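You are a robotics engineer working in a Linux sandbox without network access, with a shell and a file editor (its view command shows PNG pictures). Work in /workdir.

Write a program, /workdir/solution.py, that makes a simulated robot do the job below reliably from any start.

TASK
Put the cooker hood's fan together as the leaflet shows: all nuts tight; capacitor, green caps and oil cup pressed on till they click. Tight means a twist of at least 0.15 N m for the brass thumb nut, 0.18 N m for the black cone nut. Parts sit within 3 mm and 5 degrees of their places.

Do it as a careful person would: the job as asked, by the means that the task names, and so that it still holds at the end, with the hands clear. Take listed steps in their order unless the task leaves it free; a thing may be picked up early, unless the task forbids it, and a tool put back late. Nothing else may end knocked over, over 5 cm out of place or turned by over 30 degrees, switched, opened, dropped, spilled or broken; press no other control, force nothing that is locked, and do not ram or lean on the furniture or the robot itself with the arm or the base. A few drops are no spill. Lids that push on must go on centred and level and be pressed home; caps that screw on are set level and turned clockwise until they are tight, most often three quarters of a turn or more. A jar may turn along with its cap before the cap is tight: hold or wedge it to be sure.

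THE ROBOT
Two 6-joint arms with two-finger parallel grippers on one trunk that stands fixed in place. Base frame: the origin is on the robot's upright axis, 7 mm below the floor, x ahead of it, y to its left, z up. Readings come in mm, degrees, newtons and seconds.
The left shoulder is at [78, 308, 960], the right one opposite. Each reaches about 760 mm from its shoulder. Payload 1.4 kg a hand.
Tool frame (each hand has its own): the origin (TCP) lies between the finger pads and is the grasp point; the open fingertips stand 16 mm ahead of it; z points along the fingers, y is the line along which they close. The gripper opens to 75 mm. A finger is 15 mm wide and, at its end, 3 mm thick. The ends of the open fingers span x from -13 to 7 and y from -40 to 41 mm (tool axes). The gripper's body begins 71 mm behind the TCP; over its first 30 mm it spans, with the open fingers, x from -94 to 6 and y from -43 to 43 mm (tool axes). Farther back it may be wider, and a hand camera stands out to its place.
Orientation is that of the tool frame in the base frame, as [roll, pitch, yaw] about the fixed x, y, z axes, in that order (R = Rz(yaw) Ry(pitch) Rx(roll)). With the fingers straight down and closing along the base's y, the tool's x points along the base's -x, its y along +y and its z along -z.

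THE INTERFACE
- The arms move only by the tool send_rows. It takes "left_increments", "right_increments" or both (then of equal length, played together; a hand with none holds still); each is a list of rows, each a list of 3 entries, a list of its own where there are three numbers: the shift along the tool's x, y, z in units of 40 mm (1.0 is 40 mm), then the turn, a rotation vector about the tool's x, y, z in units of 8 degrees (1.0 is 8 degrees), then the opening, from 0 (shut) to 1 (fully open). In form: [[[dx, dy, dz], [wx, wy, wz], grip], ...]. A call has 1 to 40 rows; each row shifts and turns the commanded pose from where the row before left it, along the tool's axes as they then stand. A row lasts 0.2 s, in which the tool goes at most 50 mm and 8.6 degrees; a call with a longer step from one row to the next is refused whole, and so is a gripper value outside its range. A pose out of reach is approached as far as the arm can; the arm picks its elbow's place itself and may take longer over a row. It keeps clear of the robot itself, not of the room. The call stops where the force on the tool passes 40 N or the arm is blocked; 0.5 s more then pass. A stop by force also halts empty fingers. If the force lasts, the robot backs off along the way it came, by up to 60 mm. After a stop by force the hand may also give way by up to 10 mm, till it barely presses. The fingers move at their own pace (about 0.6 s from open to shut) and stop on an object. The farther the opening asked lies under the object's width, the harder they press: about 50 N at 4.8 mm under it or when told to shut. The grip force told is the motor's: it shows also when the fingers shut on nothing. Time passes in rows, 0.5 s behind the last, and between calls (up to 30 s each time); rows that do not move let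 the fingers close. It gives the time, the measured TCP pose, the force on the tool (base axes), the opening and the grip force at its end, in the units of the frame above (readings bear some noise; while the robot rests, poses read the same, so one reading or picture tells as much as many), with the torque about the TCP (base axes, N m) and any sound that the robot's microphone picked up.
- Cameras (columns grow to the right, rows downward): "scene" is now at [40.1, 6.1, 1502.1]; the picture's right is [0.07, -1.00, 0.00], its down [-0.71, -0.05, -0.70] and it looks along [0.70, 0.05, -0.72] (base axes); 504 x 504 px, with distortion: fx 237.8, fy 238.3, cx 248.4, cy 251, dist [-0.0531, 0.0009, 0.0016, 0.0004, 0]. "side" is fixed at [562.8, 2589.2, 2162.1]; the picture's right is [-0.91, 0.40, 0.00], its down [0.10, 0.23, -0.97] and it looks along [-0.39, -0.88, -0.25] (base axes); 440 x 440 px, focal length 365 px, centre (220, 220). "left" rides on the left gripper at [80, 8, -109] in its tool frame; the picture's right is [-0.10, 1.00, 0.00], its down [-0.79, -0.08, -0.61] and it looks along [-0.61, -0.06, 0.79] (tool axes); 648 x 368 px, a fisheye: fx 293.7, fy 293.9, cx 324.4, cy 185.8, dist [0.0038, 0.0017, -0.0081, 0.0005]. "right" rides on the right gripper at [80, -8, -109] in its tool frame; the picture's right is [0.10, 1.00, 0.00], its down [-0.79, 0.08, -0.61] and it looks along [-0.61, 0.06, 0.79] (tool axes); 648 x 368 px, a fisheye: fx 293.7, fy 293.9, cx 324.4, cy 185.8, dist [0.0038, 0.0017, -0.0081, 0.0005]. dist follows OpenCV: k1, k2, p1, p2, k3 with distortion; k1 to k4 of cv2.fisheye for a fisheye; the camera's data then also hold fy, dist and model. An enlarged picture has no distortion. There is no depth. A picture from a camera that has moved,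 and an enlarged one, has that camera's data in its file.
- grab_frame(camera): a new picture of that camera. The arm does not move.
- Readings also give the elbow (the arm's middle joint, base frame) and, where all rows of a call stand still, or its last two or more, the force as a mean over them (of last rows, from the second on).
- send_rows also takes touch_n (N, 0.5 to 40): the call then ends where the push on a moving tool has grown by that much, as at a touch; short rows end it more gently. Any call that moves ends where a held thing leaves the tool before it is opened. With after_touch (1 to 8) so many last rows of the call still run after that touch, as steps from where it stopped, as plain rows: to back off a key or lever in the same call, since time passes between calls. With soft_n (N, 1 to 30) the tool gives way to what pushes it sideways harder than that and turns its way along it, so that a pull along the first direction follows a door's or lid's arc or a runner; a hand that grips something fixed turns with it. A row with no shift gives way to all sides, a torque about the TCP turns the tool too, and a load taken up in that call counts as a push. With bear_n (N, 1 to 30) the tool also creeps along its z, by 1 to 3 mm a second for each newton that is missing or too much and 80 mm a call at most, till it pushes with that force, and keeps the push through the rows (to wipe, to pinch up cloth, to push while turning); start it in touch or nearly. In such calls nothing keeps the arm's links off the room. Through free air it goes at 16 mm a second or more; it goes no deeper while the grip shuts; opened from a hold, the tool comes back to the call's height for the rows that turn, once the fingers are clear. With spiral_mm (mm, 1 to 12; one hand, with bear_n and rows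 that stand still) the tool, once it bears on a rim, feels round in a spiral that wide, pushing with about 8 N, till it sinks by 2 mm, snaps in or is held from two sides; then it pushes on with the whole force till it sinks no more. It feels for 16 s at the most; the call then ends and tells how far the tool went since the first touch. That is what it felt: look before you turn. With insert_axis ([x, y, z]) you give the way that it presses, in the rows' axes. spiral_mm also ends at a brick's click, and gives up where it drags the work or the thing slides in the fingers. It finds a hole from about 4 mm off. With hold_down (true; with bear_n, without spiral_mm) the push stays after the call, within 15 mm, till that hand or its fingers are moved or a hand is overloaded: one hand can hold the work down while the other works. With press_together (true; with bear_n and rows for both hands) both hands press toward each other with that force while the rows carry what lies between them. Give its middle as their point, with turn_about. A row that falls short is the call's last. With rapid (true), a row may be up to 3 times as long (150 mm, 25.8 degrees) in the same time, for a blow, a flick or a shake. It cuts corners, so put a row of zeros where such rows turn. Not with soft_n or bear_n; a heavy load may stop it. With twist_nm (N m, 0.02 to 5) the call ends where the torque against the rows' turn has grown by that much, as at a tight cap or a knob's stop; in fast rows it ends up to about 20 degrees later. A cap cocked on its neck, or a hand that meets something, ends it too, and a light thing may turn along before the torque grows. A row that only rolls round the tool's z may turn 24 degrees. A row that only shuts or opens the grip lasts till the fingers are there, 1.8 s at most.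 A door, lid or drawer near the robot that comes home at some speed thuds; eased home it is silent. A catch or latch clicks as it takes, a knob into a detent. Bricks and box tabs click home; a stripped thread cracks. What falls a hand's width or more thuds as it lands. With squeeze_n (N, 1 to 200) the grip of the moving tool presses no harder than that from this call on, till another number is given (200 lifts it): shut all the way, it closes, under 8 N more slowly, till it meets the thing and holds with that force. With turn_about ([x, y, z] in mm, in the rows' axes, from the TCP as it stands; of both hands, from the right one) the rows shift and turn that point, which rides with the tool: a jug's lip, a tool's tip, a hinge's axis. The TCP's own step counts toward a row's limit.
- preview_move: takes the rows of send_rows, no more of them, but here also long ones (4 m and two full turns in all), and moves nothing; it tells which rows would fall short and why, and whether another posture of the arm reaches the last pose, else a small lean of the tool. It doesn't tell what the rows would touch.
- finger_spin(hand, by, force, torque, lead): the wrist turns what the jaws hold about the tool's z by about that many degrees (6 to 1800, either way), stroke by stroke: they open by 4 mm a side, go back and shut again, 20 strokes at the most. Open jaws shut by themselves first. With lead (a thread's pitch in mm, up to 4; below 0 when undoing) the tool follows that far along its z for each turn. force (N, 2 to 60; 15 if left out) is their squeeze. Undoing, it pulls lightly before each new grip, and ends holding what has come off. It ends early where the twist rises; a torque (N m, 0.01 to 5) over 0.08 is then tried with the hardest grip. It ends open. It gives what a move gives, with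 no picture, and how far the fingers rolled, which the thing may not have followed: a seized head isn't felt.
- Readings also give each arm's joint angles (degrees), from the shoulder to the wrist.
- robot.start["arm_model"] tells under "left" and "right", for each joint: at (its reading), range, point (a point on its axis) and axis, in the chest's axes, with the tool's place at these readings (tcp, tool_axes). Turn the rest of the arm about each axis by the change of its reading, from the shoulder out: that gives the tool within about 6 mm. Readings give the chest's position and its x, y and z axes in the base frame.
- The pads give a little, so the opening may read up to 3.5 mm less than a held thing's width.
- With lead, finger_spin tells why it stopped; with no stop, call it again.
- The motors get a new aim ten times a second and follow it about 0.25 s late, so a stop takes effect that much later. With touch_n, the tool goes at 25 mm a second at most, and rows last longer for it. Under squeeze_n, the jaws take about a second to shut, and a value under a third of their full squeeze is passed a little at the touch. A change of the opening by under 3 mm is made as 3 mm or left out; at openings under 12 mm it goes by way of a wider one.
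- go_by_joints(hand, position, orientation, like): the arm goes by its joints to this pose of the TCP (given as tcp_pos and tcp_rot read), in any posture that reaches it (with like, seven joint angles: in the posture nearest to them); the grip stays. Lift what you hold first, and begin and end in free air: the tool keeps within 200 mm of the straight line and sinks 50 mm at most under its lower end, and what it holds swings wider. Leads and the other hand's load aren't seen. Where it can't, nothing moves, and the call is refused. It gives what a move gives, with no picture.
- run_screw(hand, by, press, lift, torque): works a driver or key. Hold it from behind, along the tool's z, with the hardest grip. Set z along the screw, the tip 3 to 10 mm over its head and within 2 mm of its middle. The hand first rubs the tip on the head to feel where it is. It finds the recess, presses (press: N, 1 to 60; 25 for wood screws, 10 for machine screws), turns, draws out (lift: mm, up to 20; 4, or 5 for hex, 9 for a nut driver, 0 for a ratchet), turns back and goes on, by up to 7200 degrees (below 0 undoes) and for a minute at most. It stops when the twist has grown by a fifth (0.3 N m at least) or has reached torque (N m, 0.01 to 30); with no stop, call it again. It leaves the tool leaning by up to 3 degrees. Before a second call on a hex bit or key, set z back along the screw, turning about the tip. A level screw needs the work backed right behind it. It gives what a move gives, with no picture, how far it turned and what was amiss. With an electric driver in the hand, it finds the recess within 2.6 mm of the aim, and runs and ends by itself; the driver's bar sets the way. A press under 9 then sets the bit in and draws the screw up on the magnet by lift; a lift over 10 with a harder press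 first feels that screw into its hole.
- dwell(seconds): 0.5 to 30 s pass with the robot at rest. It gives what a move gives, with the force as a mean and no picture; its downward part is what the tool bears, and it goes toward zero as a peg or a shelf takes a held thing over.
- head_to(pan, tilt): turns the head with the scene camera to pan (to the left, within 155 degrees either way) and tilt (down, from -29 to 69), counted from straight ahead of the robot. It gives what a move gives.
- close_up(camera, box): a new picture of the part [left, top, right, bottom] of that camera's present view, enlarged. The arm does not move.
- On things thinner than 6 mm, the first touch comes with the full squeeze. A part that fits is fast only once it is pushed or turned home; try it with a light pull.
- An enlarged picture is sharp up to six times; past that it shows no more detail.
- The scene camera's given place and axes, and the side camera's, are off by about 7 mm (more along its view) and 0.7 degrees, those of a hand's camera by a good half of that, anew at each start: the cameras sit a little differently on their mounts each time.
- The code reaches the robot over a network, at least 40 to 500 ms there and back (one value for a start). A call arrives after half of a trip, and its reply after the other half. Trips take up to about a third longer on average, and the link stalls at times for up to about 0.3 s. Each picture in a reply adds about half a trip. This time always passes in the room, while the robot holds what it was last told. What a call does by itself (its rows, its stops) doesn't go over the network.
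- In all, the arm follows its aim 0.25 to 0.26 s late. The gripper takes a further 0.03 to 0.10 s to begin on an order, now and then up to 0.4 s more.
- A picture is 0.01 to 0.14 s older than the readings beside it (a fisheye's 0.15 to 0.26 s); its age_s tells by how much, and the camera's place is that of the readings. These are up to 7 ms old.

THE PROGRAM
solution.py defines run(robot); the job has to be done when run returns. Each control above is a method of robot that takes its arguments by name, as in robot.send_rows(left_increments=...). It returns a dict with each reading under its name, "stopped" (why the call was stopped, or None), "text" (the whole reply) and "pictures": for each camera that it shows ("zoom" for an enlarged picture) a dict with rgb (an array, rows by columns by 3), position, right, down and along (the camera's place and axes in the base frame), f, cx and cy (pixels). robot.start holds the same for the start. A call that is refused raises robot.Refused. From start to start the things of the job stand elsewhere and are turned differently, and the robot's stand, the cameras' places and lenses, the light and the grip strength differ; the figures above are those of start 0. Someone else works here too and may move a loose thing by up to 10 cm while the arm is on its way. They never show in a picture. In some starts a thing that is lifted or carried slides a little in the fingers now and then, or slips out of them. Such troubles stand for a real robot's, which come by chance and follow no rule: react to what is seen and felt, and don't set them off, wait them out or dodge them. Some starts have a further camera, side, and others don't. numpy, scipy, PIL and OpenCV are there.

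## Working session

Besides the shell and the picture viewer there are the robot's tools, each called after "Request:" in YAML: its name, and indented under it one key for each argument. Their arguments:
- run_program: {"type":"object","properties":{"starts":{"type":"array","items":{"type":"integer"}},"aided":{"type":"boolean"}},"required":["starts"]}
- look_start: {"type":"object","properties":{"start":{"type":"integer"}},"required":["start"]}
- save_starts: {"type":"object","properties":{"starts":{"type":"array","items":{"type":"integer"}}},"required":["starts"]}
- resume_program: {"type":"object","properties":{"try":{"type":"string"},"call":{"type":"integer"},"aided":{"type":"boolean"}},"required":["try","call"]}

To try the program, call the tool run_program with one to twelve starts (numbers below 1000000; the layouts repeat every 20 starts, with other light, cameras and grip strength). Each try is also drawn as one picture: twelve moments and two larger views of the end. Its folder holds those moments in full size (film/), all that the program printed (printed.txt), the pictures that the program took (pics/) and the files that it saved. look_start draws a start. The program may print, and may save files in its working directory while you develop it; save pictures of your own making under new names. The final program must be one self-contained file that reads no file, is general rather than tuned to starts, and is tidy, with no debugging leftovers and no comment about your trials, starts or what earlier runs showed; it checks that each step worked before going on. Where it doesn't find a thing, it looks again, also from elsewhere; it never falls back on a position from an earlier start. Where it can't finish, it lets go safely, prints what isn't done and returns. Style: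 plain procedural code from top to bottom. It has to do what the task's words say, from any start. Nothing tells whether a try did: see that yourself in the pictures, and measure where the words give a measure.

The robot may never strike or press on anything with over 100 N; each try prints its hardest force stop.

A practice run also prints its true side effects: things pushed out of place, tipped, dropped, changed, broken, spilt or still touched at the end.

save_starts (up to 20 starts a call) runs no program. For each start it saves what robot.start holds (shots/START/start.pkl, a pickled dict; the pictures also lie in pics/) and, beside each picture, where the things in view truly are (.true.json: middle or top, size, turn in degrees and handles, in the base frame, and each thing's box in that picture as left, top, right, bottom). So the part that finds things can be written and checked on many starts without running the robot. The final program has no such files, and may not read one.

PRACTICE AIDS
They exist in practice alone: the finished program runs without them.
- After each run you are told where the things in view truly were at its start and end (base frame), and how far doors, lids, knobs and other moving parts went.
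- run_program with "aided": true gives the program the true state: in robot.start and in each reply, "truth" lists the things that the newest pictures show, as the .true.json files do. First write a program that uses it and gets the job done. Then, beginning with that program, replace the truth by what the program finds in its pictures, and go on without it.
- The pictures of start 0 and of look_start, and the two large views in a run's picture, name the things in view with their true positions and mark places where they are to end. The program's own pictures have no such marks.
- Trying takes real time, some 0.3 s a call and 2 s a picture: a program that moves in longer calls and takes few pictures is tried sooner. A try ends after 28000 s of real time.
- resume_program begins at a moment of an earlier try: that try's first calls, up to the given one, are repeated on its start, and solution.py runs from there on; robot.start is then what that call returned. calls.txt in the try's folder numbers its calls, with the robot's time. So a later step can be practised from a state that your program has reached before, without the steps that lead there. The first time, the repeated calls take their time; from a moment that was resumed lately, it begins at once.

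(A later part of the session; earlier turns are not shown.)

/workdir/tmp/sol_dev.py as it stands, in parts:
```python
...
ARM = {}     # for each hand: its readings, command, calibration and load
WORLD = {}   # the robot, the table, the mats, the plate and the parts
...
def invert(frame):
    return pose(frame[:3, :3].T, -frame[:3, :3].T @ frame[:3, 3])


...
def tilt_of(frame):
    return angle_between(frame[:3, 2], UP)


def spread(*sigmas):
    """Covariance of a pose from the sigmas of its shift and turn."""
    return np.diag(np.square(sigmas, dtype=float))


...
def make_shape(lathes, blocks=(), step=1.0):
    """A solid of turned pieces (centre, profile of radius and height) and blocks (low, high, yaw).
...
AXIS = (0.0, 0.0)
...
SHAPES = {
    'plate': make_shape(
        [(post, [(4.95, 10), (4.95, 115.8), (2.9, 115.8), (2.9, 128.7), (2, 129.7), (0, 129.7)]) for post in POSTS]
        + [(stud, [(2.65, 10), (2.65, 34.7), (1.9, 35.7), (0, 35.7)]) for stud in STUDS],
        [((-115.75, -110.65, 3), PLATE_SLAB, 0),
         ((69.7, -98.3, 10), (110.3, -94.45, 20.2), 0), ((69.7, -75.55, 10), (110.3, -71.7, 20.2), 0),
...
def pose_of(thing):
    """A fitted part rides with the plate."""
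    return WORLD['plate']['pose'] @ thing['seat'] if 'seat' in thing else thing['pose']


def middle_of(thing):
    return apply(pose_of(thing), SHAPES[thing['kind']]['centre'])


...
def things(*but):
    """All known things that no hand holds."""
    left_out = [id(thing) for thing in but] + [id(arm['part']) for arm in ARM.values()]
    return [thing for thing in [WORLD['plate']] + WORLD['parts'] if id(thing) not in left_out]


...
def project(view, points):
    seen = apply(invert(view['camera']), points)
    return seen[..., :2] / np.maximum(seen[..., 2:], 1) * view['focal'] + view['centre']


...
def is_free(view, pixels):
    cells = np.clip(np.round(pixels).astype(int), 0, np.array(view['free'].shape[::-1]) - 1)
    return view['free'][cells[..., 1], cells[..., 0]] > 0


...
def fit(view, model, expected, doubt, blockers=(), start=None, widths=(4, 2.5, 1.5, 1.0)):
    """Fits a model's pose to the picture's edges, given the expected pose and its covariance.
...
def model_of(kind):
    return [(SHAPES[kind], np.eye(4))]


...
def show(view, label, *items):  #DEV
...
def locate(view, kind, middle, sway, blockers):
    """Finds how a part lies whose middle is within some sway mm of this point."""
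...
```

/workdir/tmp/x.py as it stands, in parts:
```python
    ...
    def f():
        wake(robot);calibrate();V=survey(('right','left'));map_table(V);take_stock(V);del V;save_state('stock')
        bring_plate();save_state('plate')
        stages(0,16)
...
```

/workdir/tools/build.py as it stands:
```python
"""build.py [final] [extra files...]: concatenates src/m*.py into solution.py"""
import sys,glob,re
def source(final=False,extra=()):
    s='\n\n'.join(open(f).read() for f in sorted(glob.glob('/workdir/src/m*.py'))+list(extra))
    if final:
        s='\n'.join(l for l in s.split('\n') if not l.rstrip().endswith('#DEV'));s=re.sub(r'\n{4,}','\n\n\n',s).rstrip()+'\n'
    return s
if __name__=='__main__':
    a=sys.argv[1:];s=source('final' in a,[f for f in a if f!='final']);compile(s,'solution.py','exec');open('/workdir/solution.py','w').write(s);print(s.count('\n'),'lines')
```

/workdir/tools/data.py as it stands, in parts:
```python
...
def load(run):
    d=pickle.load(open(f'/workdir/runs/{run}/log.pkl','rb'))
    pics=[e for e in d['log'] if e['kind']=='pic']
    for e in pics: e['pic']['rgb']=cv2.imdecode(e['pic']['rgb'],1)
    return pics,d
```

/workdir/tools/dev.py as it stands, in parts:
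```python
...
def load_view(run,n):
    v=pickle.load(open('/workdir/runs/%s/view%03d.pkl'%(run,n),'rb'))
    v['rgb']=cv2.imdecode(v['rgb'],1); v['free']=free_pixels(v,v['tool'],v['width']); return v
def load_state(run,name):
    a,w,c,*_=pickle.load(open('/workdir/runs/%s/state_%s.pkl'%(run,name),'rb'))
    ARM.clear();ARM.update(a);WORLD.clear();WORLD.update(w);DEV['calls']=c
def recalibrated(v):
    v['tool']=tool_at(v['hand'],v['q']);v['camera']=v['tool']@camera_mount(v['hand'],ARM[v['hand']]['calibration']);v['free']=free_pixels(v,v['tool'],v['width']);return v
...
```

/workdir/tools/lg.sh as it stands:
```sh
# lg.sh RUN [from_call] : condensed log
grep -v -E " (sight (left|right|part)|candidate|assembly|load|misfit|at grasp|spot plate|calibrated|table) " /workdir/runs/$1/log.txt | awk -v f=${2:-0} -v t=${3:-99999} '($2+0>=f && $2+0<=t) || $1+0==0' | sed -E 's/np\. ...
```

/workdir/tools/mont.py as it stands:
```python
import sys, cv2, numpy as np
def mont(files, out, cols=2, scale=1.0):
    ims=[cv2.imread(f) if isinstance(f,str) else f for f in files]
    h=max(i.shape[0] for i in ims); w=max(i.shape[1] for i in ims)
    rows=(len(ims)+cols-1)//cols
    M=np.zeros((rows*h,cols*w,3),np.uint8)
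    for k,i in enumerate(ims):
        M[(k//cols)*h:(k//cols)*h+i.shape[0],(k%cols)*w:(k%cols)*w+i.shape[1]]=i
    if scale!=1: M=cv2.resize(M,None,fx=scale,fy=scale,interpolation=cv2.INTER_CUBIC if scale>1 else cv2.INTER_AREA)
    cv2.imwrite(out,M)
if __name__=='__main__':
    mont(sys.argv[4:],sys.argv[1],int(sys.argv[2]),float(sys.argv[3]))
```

View /tmp/a.jpg

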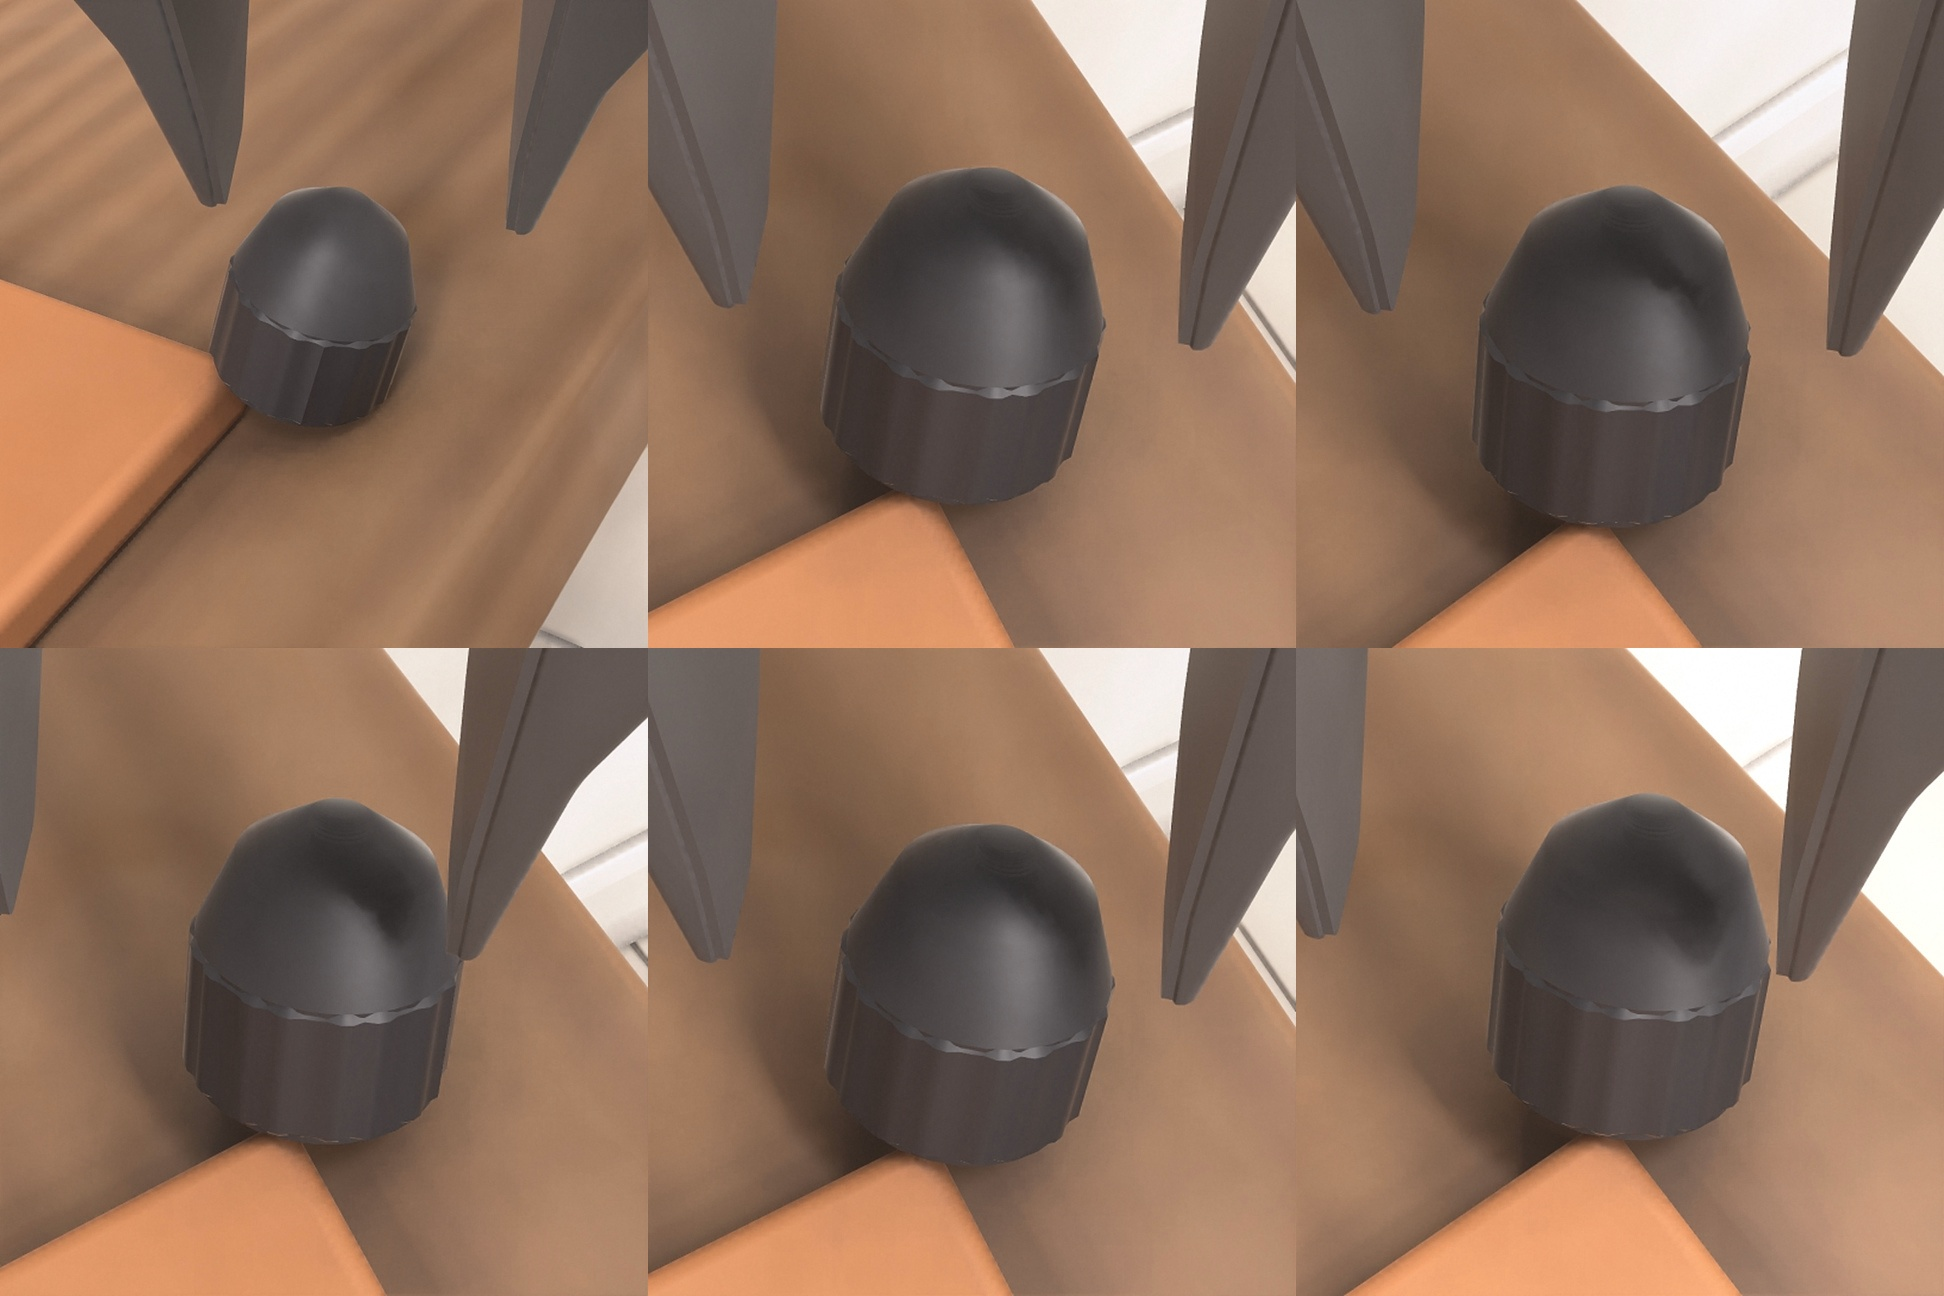

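```bash
cd /workdir && cat > tools/refine.py <<'EOF'
from dev import *
def refine(make,p,data,fixed=(),steps=(.8,.4,.2,.1),doubt=None):
    """data: list of [view, pose, blockers]; coordinate search on total support"""
    doubt=spread(.7,.7,.7,2,2,2) if doubt is None else doubt
    p=np.array(p,float)
    def fits(p,w=(2.5,1.5,1)):
        m=[(make(p),np.eye(4))];return [fit(v,m,f,doubt,bl,f,w) for v,f,bl in data]
    def total(p):return sum(r['support'] for r in fits(p))
    for step in steps:
        for d,r in zip(data,fits(p,(7,4,2.5,1.5,1))):d[1]=r['pose']
        best=total(p)
        for i in range(len(p)):
            if i in fixed:continue
            for sg in (1,-1):
                moved=False
                while True:
                    q=p.copy();q[i]+=sg*step;t=total(q)
                    if t<=best:break
                    p,best,moved=q,t,True
                if moved:break
        print(p,round(best),np.round([r['score'] for r in fits(p)],2),flush=True)
    return p,fits(p)
def sheet(make,p,data,R,which,cols=3,scale=1):
    ims=[show(data[i][0],'%.2f'%R[i]['score'],([(make(p),np.eye(4))],R[i]['pose'],data[i][2])) for i in which]
    while len(ims)%cols:ims.append(ims[0]*0)
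    cv2.imwrite('/tmp/a.jpg',cv2.resize(np.vstack([np.hstack(ims[i:i+cols]) for i in range(0,len(ims),cols)]),None,fx=scale,fy=scale,interpolation=cv2.INTER_AREA))
EOF
cat > tools/u15.py <<'EOF'
from refine import *
load_state('026_start0','9')
part=[p for p in WORLD['parts'] if p['kind']=='cone nut'][0]
def make(p):
    rb,zb,rk,zk,rc,r1,z1,r2,z2=p
    return make_shape([(AXIS,[(0,14),(4,14),(4,0),(rb,0),(rb,zb),(rk,zb),(rk,zk),(rc,zk),(r1,z1),(r2,z2),(0,30)])])
p=[12,2,13.8,15.5,13,8,26,2,29.8]
SHAPES['cone nut']=make(p)
v=load_view('026_start0',234);f=locate(v,'cone nut',middle_of(part),5,[]);print(f['score'],f['pose'][:3,3],tilt_of(f['pose']))
data=[]
for n in range(234,245):
    v=load_view('026_start0',n);r=fit(v,model_of('cone nut'),f['pose'],spread(2,2,2,3,3,3),widths=(9,7,4,2.5,1.5,1));print(n,round(r['score'],2),r['pose'][:3,3],tilt_of(r['pose']))
    data.append([v,r['pose'],[]])
p,R=refine(make,p,data,fixed=(2,))
for r in R:print(r['pose'][:3,3],r['pose'][:3,2])
sheet(make,p,data,R,(0,1,9))
EOF
cd tools && python3 u15.py
```

```text
0.44301893413601484 [ 426.33 -417.49  759.73] 25.699000992014465
234 0.42 [ 426.97 -417.83  759.19] 26.12513964582584
235 0.36 [ 433.19 -418.97  761.63] 27.93575016156194
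236 0.46 [ 430.06 -420.15  758.08] 26.992545397455444
237 0.35 [ 434.58 -417.46  761.62] 27.80174659009657
238 0.42 [ 429.94 -422.36  757.39] 26.75765697835754
239 0.32 [ 433.15 -418.58  761.09] 27.53721207882201
240 0.45 [ 428.2  -418.34  758.86] 25.696300595331177
241 0.34 [ 433.02 -418.71  761.62] 27.681632389654624
242 0.41 [ 428.42 -421.1   759.89] 27.176527497412724
243 0.41 [ 433.26 -419.04  760.66] 27.986129016772548
244 0.36 [ 430.96 -423.    756.66] 27.051901256886836
[12.   2.  13.8 16.3 13.8  8.8 25.2  2.8 29.8] 3832 [0.46 0.43 0.54 0.44 0.48 0.48 0.49 0.4  0.46 0.45 0.48]
[12.   2.  13.8 16.3 13.8  9.6 25.2  2.8 30.6] 4401 [0.49 0.41 0.58 0.51 0.53 0.51 0.47 0.47 0.49 0.55 0.51]
[12.2  1.6 13.8 15.7 13.8  9.8 25.2  2.8 30.6] 5484 [0.61 0.55 0.6  0.59 0.57 0.57 0.64 0.53 0.5  0.61 0.52]
[12.4  1.6 13.8 15.6 13.7  9.9 25.2  2.8 30.6] 5692 [0.62 0.57 0.6  0.6  0.59 0.56 0.65 0.55 0.52 0.6  0.5 ]
[ 431.53 -420.54  754.83] [-0.3  -0.33  0.89]
[ 433.01 -421.29  756.6 ] [-0.32 -0.34  0.88]
[ 432.46 -420.17  754.05] [-0.28 -0.37  0.89]
[ 433.53 -419.47  756.44] [-0.32 -0.34  0.88]
[ 432.72 -421.58  753.04] [-0.27 -0.33  0.91]
[ 432.68 -421.13  755.87] [-0.32 -0.34  0.88]
[ 431.53 -420.84  755.17] [-0.31 -0.34  0.89]
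[ 432.86 -420.8   756.76] [-0.32 -0.34  0.89]
[ 430.69 -421.04  756.11] [-0.27 -0.34  0.9 ]
[ 432.56 -420.97  756.44] [-0.32 -0.34  0.89]
[ 432.71 -422.23  754.67] [-0.35 -0.31  0.88]
```

View /tmp/a.jpg

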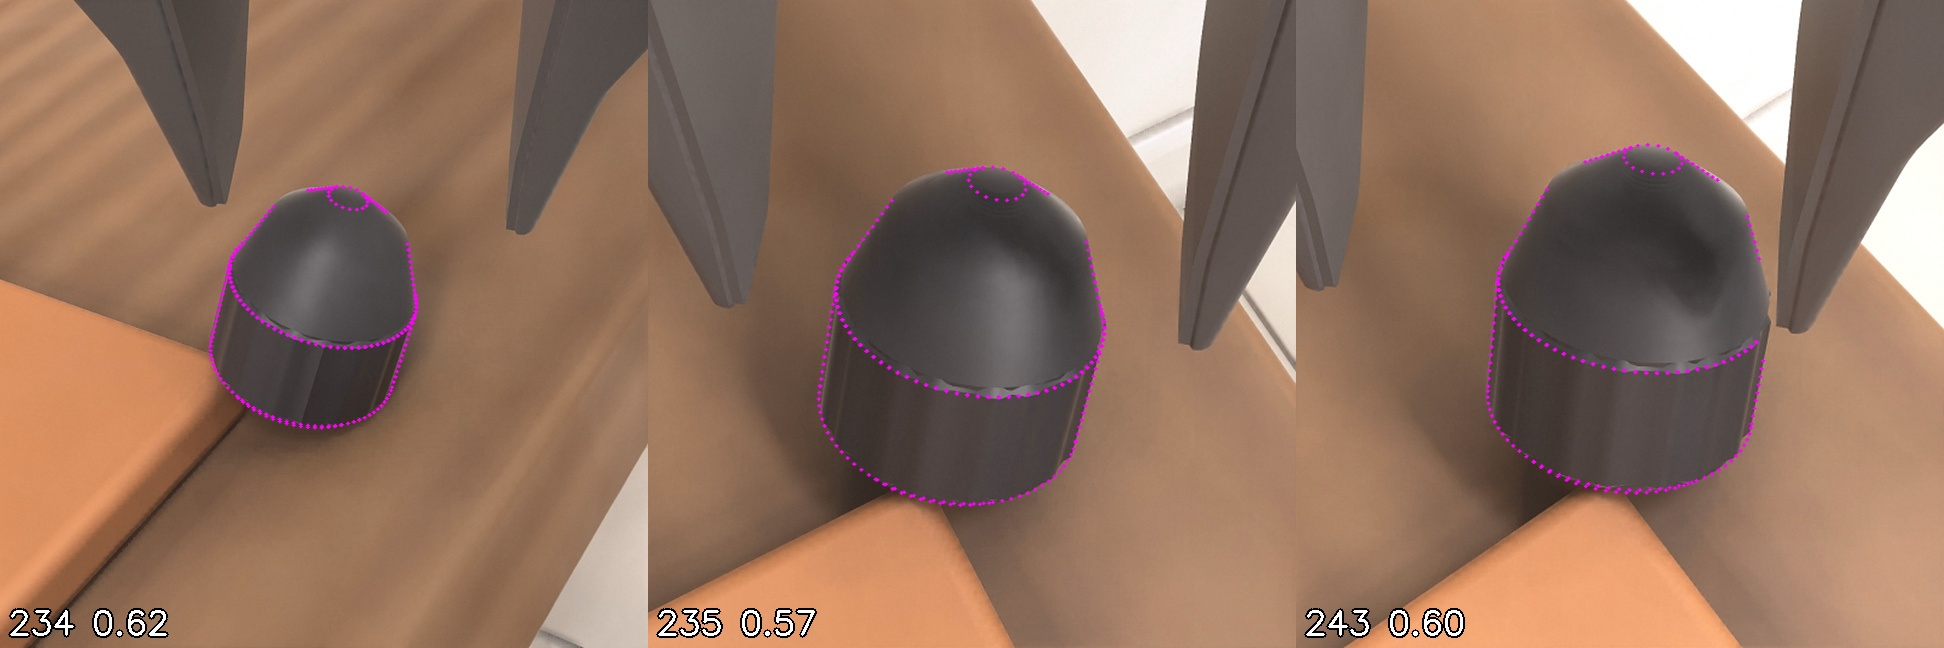

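```bash
cd /workdir && for s in 0 9; do echo == $s; sh tools/lg.sh 026_start$s | grep -E "PLAN capa|PICK.*capa|before slide|LANDED capa|bear|REPLY|SEAT capa|STATE" | head -34; done
```

```text
== 0
 189 99 STATE stock cpu 24.59
 242 119 STATE plate cpu 29.28
 247 121 PLAN capacitor None {'left': 9, 'right': 9} 30.41
 247 121 PICK right capacitor (90, -42, 0) [741.63 -235.59 765.41]
 290 145 PLAN capacitor (10, 'right', (0, 12, 0), 180) {'left': 9, 'right': 9} 32.04
 290 145 PICK right capacitor (0, 12, 0) [479.34 -359.57 757.01]
 307 157 STATE held157 cpu 32.27
 327 172 before slide [-0.78 -1.35 -1.04 0.92 0.08 -0.04]
 332 174 LANDED capacitor 0 64 [-1.49 -0.28 -1.51 1.75 0.09 -0.11] [-2. -1.7 8.1]
 348 187 before slide [-1.53 -1.82 -1.93 0.12 -0.32 -0.02]
 353 189 LANDED capacitor 1 69 [-1.87 -1.45 -2.11 0.45 -0.48 0.01] [-1.7 -0.4 8.5]
 372 204 before slide [-1.02 -1.69 -1.75 0.33 0.12 -0.24]
 376 206 LANDED capacitor 2 74 [-1.78 -0.89 -2.05 0.66 -0.09 -0.21] [-1.8 0. 8.4]
 393 219 before slide [-1.25 -3.38 -2.08 0.2 -0.21 -0.33]
 398 221 LANDED capacitor 3 79 [-1.86 -2.72 -2.04 0.36 -0.23 -0.19] [-2.3 -0.6 8.6]
 413 232 before slide [0.92 -0.65 1.61 0.61 -0.61 -0.27]
 417 234 LANDED capacitor 4 83 [0.55 -1.08 3.14 0.78 -0.74 -0.33] [-0.7 -0.2 7.9]
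 421 236 bear 8 [-0.5 -0.4 9.9] [0.33 -1.11 4.82 -0.03 0.05 -0.06] 17.1
 423 237 bear 14 [-0.4 -0.2 16.9] [1.31 -0.63 5.84 0.04 -0.13 -0.17] 17.1
 425 238 REPLY right ['heard: snap']
 425 238 bear 20 [1.8 -0.1 22. ] [2.35 -0.53 9.94 0.18 -0.41 -0.23] 17.1
 426 239 bear 26 [-0.5 0. 27.4] [6.26 1.86 15.09 0.7 -1.16 -0.25] 17.1
 428 240 bear 31 [-1.1 -0.4 34.7] [7.16 0.71 16.23 0.47 -1.34 -0.32] 17.2
 433 245 SEAT capacitor 85 0.86 [89.06 -85.31 10.53] 0.81
 433 245 STATE 0 cpu 35.42
 462 262 STATE held262 cpu 36.81
 486 279 bear 5 [3. -1.1 11.6] [2.48 -1.58 25.25 -0.71 0.45 0.01] 19.1
 491 284 STATE 1 cpu 37.89
 510 295 STATE held295 cpu 39.49
 528 308 bear 5 [1.2 0.1 4.5] [-1.1 1.05 27.33 -0.22 1.27 0. ] 19.3
 533 313 STATE 2 cpu 40.23
 560 327 STATE held327 cpu 42.17
 613 369 bear 5 [0.6 -0.3 8.3] [2.19 0.02 26.22 0.19 -0.06 -0.01] 19.0
 617 374 STATE 3 cpu 44.21
== 9
 188 99 STATE stock cpu 23.81
 225 110 STATE plate cpu 26.18
 230 112 PLAN capacitor None {'left': 9, 'right': 9} 26.93
 230 112 PICK right capacitor (90, -48, 0) [543.34 -230.49 750.99]
 260 132 PLAN capacitor (10, 'right', (180, 12, 0), 0) {'left': 9, 'right': 9} 28.38
 260 132 PICK right capacitor (180, 12, 0) [478.15 -266.43 743.02]
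 276 144 STATE held144 cpu 28.62
 297 161 before slide [-1.63 -2.13 -1.42 0.07 -0.31 -0.07]
 302 163 LANDED capacitor 0 61 [-2.39 -0.5 -1.9 0.92 -0.11 0.06] [-1.6 -0.2 8.9]
 315 174 before slide [-0.49 -2.01 -1.22 0.34 -0.02 -0.09]
 320 176 LANDED capacitor 1 65 [-1.67 -0.98 -2. 0.86 0.12 -0.01] [-1.4 0.2 7.9]
 337 193 before slide [-2.13 -0.26 -1.3 0.91 0.11 0.14]
 342 195 LANDED capacitor 2 71 [-2.44 -0.2 -1.98 1.36 0.3 0.16] [-0.6 1.3 8.6]
 360 211 before slide [-2.37 -2.77 -1.57 0.22 0.72 -0.07]
 364 213 LANDED capacitor 3 77 [-3.08 -2.9 -2.25 0.47 0.79 -0.02] [-0.1 0.9 9.2]
 375 223 before slide [0.57 0.39 2.1 0.76 0.36 0.21]
 380 225 LANDED capacitor 4 81 [-0.05 -0.47 1.77 1.02 0.25 -0.01] [0.2 0.5 7.6]
 396 234 PLAN capacitor (10, 'right', (0, 12, 0), 180) {'left': 9, 'right': 9} 32.68
 396 234 PICK right capacitor (0, 12, 0) [466.31 -273.32 742.4 ]
 411 246 STATE held246 cpu 32.91
 432 264 before slide [-1.35 -1.36 -0.89 0.03 -0.16 -0.06]
 437 266 LANDED capacitor 0 93 [-2.05 -1.34 -1.45 0.54 0.06 0.06] [1.1 0.6 8.1]
 450 279 before slide [-0.99 -2.46 -1.05 0.54 -0. -0.03]
 455 281 LANDED capacitor 1 98 [-1.78 -1.51 -1.55 1.07 0.13 0.16] [0. 0.4 7.7]
 470 294 before slide [-0.91 -1.25 -0.85 0.61 0.67 0.03]
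 475 296 LANDED capacitor 2 103 [-1.87 -0.5 -1.61 1.04 0.72 0.13] [0. 1.3 8.1]
 494 313 before slide [-1.69 -2.55 -1.05 0.58 0.76 -0.14]
 499 315 LANDED capacitor 3 108 [-2.61 -1.93 -1.65 1.03 0.99 0.08] [-0.7 0.8 7.5]
 513 328 before slide [0.54 -0.82 1.01 1.08 0.5 -0.01]
 518 330 LANDED capacitor 4 113 [0.04 -0.86 1.68 1.13 0.42 0.02] [0.5 0.4 5.9]
 534 338 PLAN capacitor (10, 'right', (0, 12, 0), 180) {'left': 9, 'right': 9} 37.22
 534 338 PICK right capacitor (0, 12, 0) [463.99 -275.34 742.7 ]
 549 349 STATE held349 cpu 37.46
 572 368 before slide [-1.15 -2. -0.73 0.82 -0.1 -0.1 ]
```

```bash
cd /workdir && sh tools/lg.sh 026_start0 388 495
```

```text
 645 388 residual [-0.03 -0.58 -0.02 -0.07 -0.05 0.01] [0. -0.28 -0.17 -0.1 0.01 -0. ]
 645 388 weight 6.32 [-0.03 -0.58 -0.02 -0.07 -0.05 0.01] [0. -0.28 -0.17 -0.1 0.01 -0. ]
 645 388 STATE held388 cpu 46.72
 650 389 residual [-0.01 0.98 0.36 0.4 -0.19 0.26] [0. -0.36 -0.2 -0.16 0.03 -0.01]
 653 392 residual [-0.01 0.98 0.75 -0.05 -0.12 0.15] [0. -0.37 -0.2 -0.15 0.03 -0.01]
 656 394 residual [0.01 0.61 0.93 0.19 0.01 0.21] [0. -0.36 -0.2 -0.15 0.03 -0.01]
 658 396 residual [-0.03 0.45 -0.06 -0.12 0.11 0.15] [0. -0.37 -0.2 -0.14 0.04 -0.01]
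 663 401 lined up 0 1.26 [-2.08 -2.05 -5.19 0.32 -0.34 0.05]
 671 406 residual [0.05 0.68 0.66 -0.17 0.07 0.05] [0. -0.37 -0.19 -0.11 0.05 -0.01]
 671 407 lined up 1 6.53 [-5.4 -4.28 -12.2 -1.05 0.92 0.25]
 678 413 lined up 2 7.28 [-6.33 -6. -9.93 -0.26 -0.26 0.04]
 680 414 residual [0. 0.4 0.4 -0.39 0.03 -0.07] [0. -0.36 -0.19 -0.06 0.05 -0.01]
 685 419 lined up 3 2.38 [-2.65 -2.47 -3.91 1.07 -1.81 0.02]
 688 421 LANDED motor 0 142 [-5.74 -4.82 -0.75 0.82 -1.73 0.03] [-6.3 -5. -3.4]
 692 423 residual [0.34 0.26 0.64 -0.24 0.01 -0.06] [0. -0.36 -0.19 -0.11 0.06 -0.01]
 693 424 residual [0.33 0.24 1.04 -0.03 -0.11 -0.06] [0. -0.36 -0.19 -0.11 0.06 -0.01]
 696 426 residual [-0.04 0.71 1.21 -0.17 -0.24 0.03] [0. -0.36 -0.2 -0.12 0.04 -0.01]
 698 427 residual [0.03 0.69 0.11 -0.02 -0.14 0.09] [0. -0.36 -0.19 -0.11 0.04 -0.01]
 701 431 lined up 0 3.7 [-3.81 -2.69 -3. -1.04 0.46 0.01]
 708 437 lined up 1 1.99 [-1.39 -3.35 -7.16 -1.42 0.01 -0.14]
 715 443 lined up 2 2.61 [-1.93 -2.36 -1.36 -0.51 -0.46 -0.05]
 719 447 lined up 3 0.63 [-1.34 -0.8 -3. -0.17 -0.61 0.02]
 722 449 LANDED motor 1 149 [-2.16 -1.42 0.42 -0.03 -0.78 0.01] [0.9 1. -3.5]
 731 457 lined up 0 9.53 [-6.32 -6.33 -14.75 -1.44 0.33 -0.03]
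 733 458 residual [-0.02 -0.23 0.4 -0.57 -0.07 0.04] [0. -0.36 -0.19 -0.06 0.05 -0.01]
 738 463 lined up 1 1.7 [-1.83 -2.2 -5.23 -0.34 -1.03 -0.06]
 744 467 residual [0.04 -0.25 0.31 -0.5 -0.24 0.13] [0. -0.36 -0.18 -0.03 0.05 -0.01]
 746 469 lined up 2 20.91 [-10.89 -10.46 -26.24 -1.79 0.59 -0.02]
 748 470 residual [-0.01 0.21 2.29 -0.15 0.07 -0.03] [0. -0.36 -0.18 -0.01 0.06 -0.01]
 750 471 residual [0.01 1.18 -2.02 0.34 -0.2 0.03] [0. -0.36 -0.18 -0. 0.05 -0.01]
 754 475 lined up 3 8.77 [-6.98 -7.15 -12.41 -1.4 -0.66 0.08]
 756 477 LANDED motor 2 156 [-5.97 -5.84 0.29 -1.1 -1.09 0.07] [-2.8 -1.3 -3. ]
 760 480 residual [0.04 0.93 -3.9 2.5 -0.21 0.11] [0. -0.36 -0.18 0. 0.05 -0.01]
 762 481 residual [-0.03 0.03 1.31 -0.8 -0.34 0. ] [0. -0.36 -0.18 -0. 0.05 -0.01]
 766 483 residual [-0.26 1.01 -2.43 0.31 -0.93 0.11] [0. -0.36 -0.18 0. 0.04 -0.01]
 767 484 residual [0.11 -0.15 -0.42 -0.11 -0.17 -0.01] [0. -0.36 -0.18 -0. 0.05 -0.01]
 767 485 lined up 0 1.91 [0.65 1.24 0.8 -1.26 -1.15 0.24]
 771 489 lined up 1 1.06 [-2.59 -1.1 -5.06 -2.2 -0.37 -0.1 ]
 773 491 lined up 2 0.32 [-2. -1.77 -5.16 -2.38 -0.51 -0.06]
 776 493 LANDED motor 3 162 [-0.6 -0.21 7.96 -1.64 -0.98 -0.12] [-3.4 -3.7 -4.3]
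 778 494 bear 5 [-1.9 -1.5 2.2] [0.51 1.21 13.06 -1.08 -1.29 -0.14] 51.1
 File "solution.py", line 2163, in guarded
 try:f()
 ~^^
 File "solution.py", line 2177, in f
 stages(0,16)
 ~~~~~~^^^^^^
 File "solution.py", line 2161, in stages
 note('==== STEP',i,todo[i][0]);mount(*todo[i]);save_state(str(i))
 ~~~~~^^^^^^^^^^
 File "solution.py", line 2148, in mount
 hand, part = fetch_and_put_on(kind, place)
 ~~~~~~~~~~~~~~~~^^^^^^^^^^^^^
 File "solution.py", line 2144, in fetch_and_put_on
 raise RuntimeError('a %s could not be put on' % kind)
RuntimeError: a cone nut could not be put on
```

```bash
cd /workdir && sed -n '400,403p' runs/026_start0/calls.txt | cut -c1-400; cat > tools/u16.py <<'EOF'
from dev import *
load_state('026_start0','held388')
for n in range(133,165):
    v=pickle.load(open('/workdir/runs/026_start0/view%03d.pkl'%n,'rb'));print(n,v['hand'],v['q'],v['tool'][:3,3],round(180-tilt_of(v['tool']),1),v['width'])
print(ARM[v['hand']]['stiction'])
load_state('026_start0','4');print(ARM[v['hand']]['stiction'])
EOF
cd tools; python3 u16.py; cd ..; for s in 6 9; do grep "LANDED capa" runs/025_start$s/log.txt | head -12| sed -E 's/ +/ /g'; done; python3 tools/mont.py /tmp/a.jpg 4 0.75 runs/026_start0/v{135,138,142,149,152,155,156,162}.jpg
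```

```text
400 663.4 s send_rows
401 663.6 s close_up
402 665.2 s send_rows
403 666.6 s send_rows
133 right [ 17.27  39.63  96.72  31.82  83.07 -34.81] [ 466.32 -179.34  784.86] 17.7 51.2
134 right [ 41.01  58.95  47.41  56.19  89.38 -12.33] [470.47  43.93 838.36] 19.4 51.2
135 right [ 41.01  58.95  47.41  56.19  89.38 -12.33] [470.47  43.93 838.36] 19.4 51.2
136 right [ 41.01  60.89  44.8   57.19  89.49 -12.05] [473.08  45.84 833.34] 19.1 51.2
137 right [ 40.98  60.94  45.13  56.76  89.49 -12.07] [473.49  45.69 831.45] 19.2 51.2
138 right [ 40.96  63.46  42.78  58.68  89.74 -12.  ] [471.57  42.56 819.16] 17.1 51.2
139 right [ 41.07  63.93  40.27  60.53  90.12 -12.05] [473.13  43.93 826.2 ] 17.2 51.1
140 right [ 41.16  67.51  33.31  65.29  90.21 -12.29] [473.46  44.78 825.32] 15.8 51.1
141 right [ 41.22  69.58  30.17  68.22  90.43 -12.37] [470.06  41.53 820.45] 13.9 51.1
142 right [ 41.26  70.93  28.34  68.51  90.52 -12.4 ] [472.23  43.26 816.72] 14.1 51.1
143 right [ 41.24  70.87  28.45  68.45  90.52 -12.41] [472.26  43.14 816.74] 14.1 51.1
144 right [ 41.1   61.81  42.92  59.82  91.12 -12.32] [472.02  39.6  832.76] 17.2 51.1
145 right [ 41.22  64.13  41.93  59.02  90.1  -12.2 ] [471.4   43.9  816.97] 16.8 51.1
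146 right [ 41.06  63.63  42.07  59.51  89.36 -12.26] [469.84  43.48 820.68] 16.9 51.1
147 right [ 41.13  65.62  39.2   61.41  89.92 -12.27] [470.34  42.51 815.75] 15.7 51.1
148 right [ 41.1   65.63  38.71  62.2   90.11 -12.28] [469.83  41.12 817.64] 15.4 51.1
149 right [ 41.18  66.45  37.99  62.38  90.18 -12.31] [469.88  41.62 813.7 ] 15.1 51.1
150 right [ 41.18  66.45  37.99  62.38  90.18 -12.31] [469.88  41.62 813.7 ] 15.1 51.1
151 right [ 41.18  66.45  37.99  62.38  90.18 -12.31] [469.88  41.62 813.7 ] 15.1 51.1
152 right [ 41.13  66.88  33.49  65.57  90.1  -12.31] [472.95  44.54 830.  ] 16.0 51.1
153 right [ 41.33  69.47  30.05  68.69  90.33 -12.37] [468.25  41.74 821.87] 13.7 51.1
154 right [ 41.21  71.88  20.98  73.29  90.3  -12.46] [475.37  47.01 841.08] 15.7 51.1
155 right [ 41.2   75.31  16.81  76.57  90.17 -12.48] [470.09  42.53 828.36] 13.3 51.1
156 right [ 41.15  76.89  16.58  76.07  90.2  -12.51] [470.06  41.22 815.23] 12.5 51.1
157 right [ 41.15  76.89  16.58  76.07  90.2  -12.51] [470.06  41.22 815.23] 12.5 51.1
158 right [ 41.15  76.89  16.58  76.07  90.2  -12.51] [470.06  41.22 815.23] 12.5 51.1
159 right [ 41.    75.83  18.35  77.12  90.47 -12.74] [465.42  34.29 816.82] 10.7 51.1
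160 right [ 40.98  75.05  18.69  76.57  90.26 -13.  ] [467.47  36.56 822.33] 11.7 51.1
161 right [ 41.01  75.    18.69  76.57  90.1  -12.88] [466.98  37.28 822.71] 11.8 51.1
162 right [ 41.05  74.69  22.38  73.87  90.14 -12.98] [466.22  36.3  809.34] 11.1 51.1
163 right [ 40.9   75.67  17.    76.    90.03 -13.  ] [472.75  40.98 824.42] 13.3 60.1
164 right [ 40.9   75.67  17.    76.    90.03 -13.  ] [472.75  40.98 824.42] 13.3 60.1
[[0.5  1.13 0.5  0.46 0.4  0.31]
 [0.5  0.61 0.5  0.29 0.34 0.98]]
[[ 0.5   0.34  0.5   0.8   0.5  -0.23]
 [ 0.5   1.57  0.5  -0.12  0.25  1.02]]
 282 169 LANDED capacitor 0 [ 1.23 0.84 1.11 -0.29 -1.49 0.02] [-2.1 -1.4 3.5]
 296 187 LANDED capacitor 1 [-0.46 0.14 0.66 0.31 -1.13 0. ] [-1.4 -1.9 4. ]
 307 201 LANDED capacitor 2 [ 1.6 0.93 1.26 -0.8 -0.98 -0.17] [-2.1 -1.2 3.7]
 320 219 LANDED capacitor 3 [-0.38 -0.4 0.39 0.1 -0.87 0.15] [-0.4 -1.9 4.2]
 332 233 LANDED capacitor 4 [ 0.61 0.34 -0.02 -0.11 -0.72 0.17] [-2.6 -2.9 3.9]
 340 244 LANDED capacitor 5 [-0.82 0.51 0.12 0.43 -0.67 0.11] [-1.4 -2.8 4. ]
 348 253 LANDED capacitor 6 [ 1.36 -0.87 0.85 0.46 -1.27 -0.01] [-2.3 -2.8 5.2]
 359 267 LANDED capacitor 7 [ 0.35 0.65 -0.01 0.19 -0.85 -0.14] [-2.3 -2.5 6.1]
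 402 302 LANDED capacitor 0 [ 0.65 0.26 0.03 0.69 -0.18 0.02] [-1.9 -2.8 6. ]
 408 309 LANDED capacitor 1 [-0.25 -0.15 0.1 0.95 -0.67 -0.02] [-2.5 -2.6 5.9]
 414 316 LANDED capacitor 2 [-0.32 0.18 0.44 1.36 -1.05 -0.04] [-2.6 -2.8 5.8]
 432 340 LANDED capacitor 3 [ 0.27 0.09 0.08 0.88 -0.68 -0.2 ] [-1.6 -1.9 5.1]
 322 181 LANDED capacitor 0 [ 0.4 2.17 2.47 1.48 -0.22 0.28] [-3.3 -2.9 4.9]
 337 199 LANDED capacitor 1 [ 0.64 2.57 2.88 1.23 -0.24 0.11] [-2.9 -2.7 4.1]
 348 212 LANDED capacitor 2 [ 0.86 1.11 1.85 1.8 -0.39 0.04] [-2.3 -1.7 3.5]
 360 226 LANDED capacitor 3 [ 0.13 -0.2 1.45 0.23 -0. 0.21] [-2.9 -2.4 5. ]
 368 235 LANDED capacitor 4 [ 1.12 0.57 1.71 1. -0.63 -0.07] [-2.8 -1.9 4.5]
 388 260 LANDED capacitor 5 [-0.25 0.41 1.97 1.96 -0.49 0.03] [-0.8 -1.2 3.3]
 399 272 LANDED capacitor 6 [-0.02 -0.83 0.09 -0.32 -0.46 -0.08] [-2.3 -1.2 5.3]
 416 293 LANDED capacitor 7 [-0.46 -0.12 0.56 0.2 -0.72 0.38] [-1.8 -1.9 4.6]
 457 324 LANDED capacitor 0 [ 0.92 -2.75 3.17 -0.39 -0.25 0.12] [-2.1 -1. 4.5]
 465 333 LANDED capacitor 1 [ 0.27 -1.15 1.95 0.79 -0.32 0.34] [-2.8 -1.9 4.5]
 471 340 LANDED capacitor 2 [ 0.08 -0.05 0.08 1.62 -0.24 -0.14] [-1.4 -1.5 5.5]
 492 366 LANDED capacitor 3 [-0.36 -0.61 0.19 0.85 -0.18 0.03] [-2.6 -1.8 5.8]
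```

```bash
cd /workdir && for s in 9 6 3; do echo == $s; grep -E "PICK.*capa|before slide|LANDED capa|REPLY" runs/026_start$s/log.txt | sed -E 's/\[ */ /g; s/\]//g; s/ +/ /g' | awk '/before/{b=$5" "$6" "$7} /LANDED/{print $2,$5,"v"$6," | ",b," -> ",$7,$8,$9} /PICK/{print $4,$6,$7,$8} /REPLY/{print}' | tail -n +$([ $s = 9 ] && echo 14 || echo 1); done
```

```text
== 9
right (0, 12, 0)
370 0 v124  |  -1.15 -2. -0.73  ->  -2.17 -1.6 -1.28
== 6
right (270, 60, 0)
right (270, 12, 0)
198 0 v67  |  0.65 -1.15 2.37  ->  0.64 0.19 0.95
217 1 v72  |  0.48 -1.68 2.08  ->  0.76 -0.06 1.02
232 2 v77  |  -0.38 -0.31 2.11  ->  -0.09 2.75 1.4
251 3 v82  |  -0.19 -1.13 2.15  ->  0.36 -0.09 0.94
267 4 v87  |  0.61 -1.14 2.01  ->  1.66 0.12 1.07
right (270, 12, 0)
295 0 v97  |  -0.31 -0.97 1.84  ->  -0.07 0.35 0.89
307 1 v101  |  -0.25 -1.14 1.83  ->  -0.06 0.31 1.05
319 2 v106  |  -0.45 0.06 2.05  ->  0.96 1.3 1.21
337 3 v112  |  -0.87 -1.72 2.  ->  0.04 -0.32 1.04
353 4 v118  |  1.03 -0.62 1.93  ->  1.37 0.54 1.06
right (270, 12, 0)
393 0 v129  |  0.27 -1.26 1.71  ->  0.56 0.37 0.82
402 1 v133  |  -0.02 -0.59 2.23  ->  6.57 4.36 2.05
== 3
 200 108 REPLY left "left hand out of reach, approached as far as the arm can: row 5 (row 5: the arm would meet the robot's body; short by 5.0 mm and 0.0 degrees)"
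 204 111 REPLY left "left hand out of reach, approached as far as the arm can: row 1 (row 1: the arm would meet the robot's body; short by 13.0 mm and 1.0 degrees)"
 224 125 REPLY left "left hand out of reach, approached as far as the arm can: row 1 (row 1: the arm would meet the robot's body; short by 17.0 mm and 1.0 degrees)"
right (90, -48, 0)
 231 129 REPLY left "left hand out of reach, approached as far as the arm can: row 1 (row 1: the arm would meet the robot's body; short by 19.0 mm and 1.0 degrees)"
 244 141 REPLY left "left hand out of reach, approached as far as the arm can: row 1 (row 1: the arm would meet the robot's body; short by 17.0 mm and 1.0 degrees)"
 256 148 REPLY left "left hand out of reach, approached as far as the arm can: row 1 (row 1: the arm would meet the robot's body; short by 19.0 mm and 1.0 degrees)"
right (0, 12, 0)
 261 152 REPLY left "left hand out of reach, approached as far as the arm can: row 1 (row 1: the arm would meet the robot's body; short by 20.0 mm and 1.0 degrees)"
 277 166 REPLY left "left hand out of reach, approached as far as the arm can: row 1 (row 1: the arm would meet the robot's body; short by 18.0 mm and 1.0 degrees)"
184 0 v63  |  -1.68 -0.96 -0.72  ->  -1.97 1.04 -0.46
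200 1 v68  |  -1.63 -1.72 -1.27  ->  -1.89 -0.68 -0.81
214 2 v73  |  -2.06 -1.5 -1.82  ->  -2.71 0.2 -2.35
236 3 v80  |  -3.28 -3.02 -1.96  ->  -3.5 -1.98 -2.41
256 4 v86  |  0.38 -0.37 1.89  ->  -0.08 1.9 2.01
 384 258 REPLY left "left hand out of reach, approached as far as the arm can: row 1 (row 1: the arm would meet the robot's body; short by 18.0 mm and 1.0 degrees)"
 396 265 REPLY left "left hand out of reach, approached as far as the arm can: row 1 (row 1: the arm would meet the robot's body; short by 18.0 mm and 1.0 degrees)"
right (180, 12, 0)
 400 269 REPLY left "left hand out of reach, approached as far as the arm can: row 1 (row 1: the arm would meet the robot's body; short by 18.0 mm and 1.0 degrees)"
 411 279 REPLY left "left hand out of reach, approached as far as the arm can: row 1 (row 1: the arm would meet the robot's body; short by 20.0 mm and 1.0 degrees)"
300 0 v98  |  -1.84 -1.28 -1.05  ->  -1.64 -0.45 -0.99
314 1 v103  |  -1.67 -2.23 -1.09  ->  -1.95 -1.18 -1.14
329 2 v108  |  -1.65 -0.74 -0.8  ->  -2.36 -0.06 -2.23
344 3 v113  |  -2.9 -1.46 -1.78  ->  -2.92 -1.47 -2.39
360 4 v118  |  -0.31 -1.62 -0.49  ->  -0.03 -1.62 -1.09
 510 362 REPLY left "left hand out of reach, approached as far as the arm can: row 1 (row 1: the arm would meet the robot's body; short by 20.0 mm and 1.0 degrees)"
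 524 371 REPLY left "left hand out of reach, approached as far as the arm can: row 1 (row 1: the arm would meet the robot's body; short by 20.0 mm and 1.0 degrees)"
right (180, 12, 0)
 529 375 REPLY left "left hand out of reach, approached as far as the arm can: row 1 (row 1: the arm would meet the robot's body; short by 19.0 mm and 1.0 degrees)"
```

```bash
cd /workdir && cat > tools/u17.py <<'EOF'
from dev import *
for s in (0,3,6,9):
    run='026_start%d'%s;load_state(run,'stock');P=WORLD['plate']['pose'];V=[]
    for n in range(1,45):
        v=recalibrated(load_view(run,n))
        if not is_free(v,project(v,P[:3,3])):continue
        r=fit(v,model_of('plate'),P,spread(3,3,3,1,1,1),widths=(4,2.5,1.5,1,1))
        if r['score']<.6 or r['support']<500:continue
        v['camera']=P@invert(r['pose'])@v['camera'];V.append(v)
    for part in WORLD['parts']:
        k=part['kind'];bl=[(SHAPES[t['kind']],pose_of(t)) for t in things(part)]
        W=[v for v in V if is_free(v,project(v,middle_of(part)))]
        if len(W)<4 or tilt_of(part['pose'])>4:continue
        f=part['pose']
        for it in range(3):
            d=spread(2,2,2,.3,.3,2);sc=[]
            for v in W:
                r=fit(v,model_of(k),f,d,bl,f,(3,2,1))
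                if r['score']>.45:f,d=r['pose'],r['doubt'];sc.append(r['score'])
        print(s,k,len(sc),round(np.mean(sc),2),'z %.1f +- %.1f'%((invert(P)@f)[2,3],d[2,2]**.5),'was %.1f'%(invert(P)@part['pose'])[2,3])
EOF
cd tools; python3 u17.py; sh lg.sh 026_start3 99 112
```

```text
0 housing 4 0.74 z 8.2 +- 0.1 was 9.2
0 motor 6 0.65 z 8.5 +- 0.2 was 8.6
0 impeller 15 0.72 z 8.1 +- 0.1 was 7.5
0 grease guard 4 0.61 z 6.9 +- 0.3 was 8.7
0 spacer 4 0.66 z 10.9 +- 0.7 was 10.5
0 rubber mount 4 0.79 z 7.8 +- 0.4 was 9.6
0 rubber mount 4 0.87 z -1.0 +- 0.6 was -1.4
0 green cap 19 0.61 z 8.8 +- 0.3 was 8.8
3 housing 7 0.59 z 8.1 +- 0.1 was 9.6
3 motor 5 0.67 z 8.6 +- 0.2 was 8.5
3 impeller 16 0.69 z 7.9 +- 0.1 was 8.4
3 spacer 5 0.81 z 7.3 +- 0.6 was 9.1
3 rubber mount 27 0.78 z 9.1 +- 0.1 was 9.5
3 green cap 4 0.62 z 7.6 +- 0.4 was 10.6
3 green cap 21 0.73 z 8.7 +- 0.2 was 10.4
6 housing 4 0.69 z 7.7 +- 0.1 was 10.5
6 motor 13 0.67 z 8.7 +- 0.1 was 8.1
6 impeller 19 0.69 z 8.3 +- 0.1 was 8.3
6 oil cup 8 0.6 z 7.8 +- 0.3 was 9.6
6 cone nut 4 0.68 z 8.5 +- 0.5 was 10.5
6 spacer 4 0.52 z -0.3 +- 0.7 was 0.2
6 thumb nut 4 0.64 z 7.7 +- 0.8 was 11.1
6 rubber mount 23 0.8 z 8.9 +- 0.1 was 9.3
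6 rubber mount 5 0.82 z 7.9 +- 0.5 was 10.4
6 green cap 13 0.7 z 8.3 +- 0.2 was 9.9
6 green cap 3 0.61 z -3.7 +- 0.4 was -1.2
6 green cap 20 0.66 z 8.5 +- 0.2 was 8.7
9 housing 6 0.66 z 7.5 +- 0.1 was 9.1
9 motor 13 0.62 z 8.6 +- 0.1 was 8.1
9 impeller 13 0.66 z 8.0 +- 0.1 was 7.3
9 grease guard 4 0.59 z 7.4 +- 0.4 was 9.2
9 cone nut 4 0.59 z -2.5 +- 0.4 was -0.3
9 thumb nut 4 0.63 z 7.8 +- 0.5 was 11.4
9 rubber mount 6 0.71 z 8.1 +- 0.3 was 10.3
9 rubber mount 22 0.77 z 8.9 +- 0.1 was 8.4
9 rubber mount 21 0.76 z 8.3 +- 0.2 was 9.4
9 green cap 6 0.63 z -2.7 +- 0.3 was -0.2
9 green cap 17 0.69 z 8.4 +- 0.2 was 10.1
 167 99 STATE stock cpu 23.96
 167 99 PULL left [-5.58 -104.91 38.69] 48.0 [-105. 8. 0.] [-104.81 3.04 0. 0. 0. -2.85]
 200 108 REPLY left ["left hand out of reach, approached as far as the arm can: row 5 (row 5: the arm would meet the robot's body; short by 5.0 mm and 0.0 degrees)"]
 201 110 find plate 46 0.71
 201 110 pulled [-92.02 13.22 0.03 0.05 -0.13 0.52]
 201 110 PULL right [97.21 27.51 38.69] 48.0 [-15. -16. 0.] [-7.76 -13.09 0. 0. 0. -4.47]
 204 111 REPLY left ["left hand out of reach, approached as far as the arm can: row 1 (row 1: the arm would meet the robot's body; short by 13.0 mm and 1.0 degrees)"]
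 File "solution.py", line 2163, in guarded
 try:f()
 ~^^
 File "solution.py", line 2177, in f
 stages(0,16)
 ~~~~~~^^^^^^
 File "solution.py", line 2161, in stages
 note('==== STEP',i,todo[i][0]);mount(*todo[i]);save_state(str(i))
 ~~~~~^^^^^^^^^^
 File "solution.py", line 2148, in mount
 hand, part = fetch_and_put_on(kind, place)
 ~~~~~~~~~~~~~~~~^^^^^^^^^^^^^
 File "solution.py", line 2140, in fetch_and_put_on
 if put_on(hand, home @ pose(rot_z(yaw))):
 ~~~~~~^^^^^^^^^^^^^^^^^^^^^^^^^^^^^^^
 File "solution.py", line 1946, in put_on
 save_state('held%d' % DEV['calls']) #DEV
 ~~~~~~~~~~^^^^^^^^^^^^^^^^^^^^^^^^^
 File "solution.py", line 2154, in save_state
 note('STATE',name,'cpu',time.process_time())
 ~~~~^^^^^^^^^^^^^^^^^^^^^^^^^^^^^^^^^^^^^^^^
 File "solution.py", line 2170, in note
 DEV['step_at']=1e9;raise Exception('dev limit')
 ^^^^^^^^^^^^^^^^^^^^^^^^^^^^
Exception: dev limit
```

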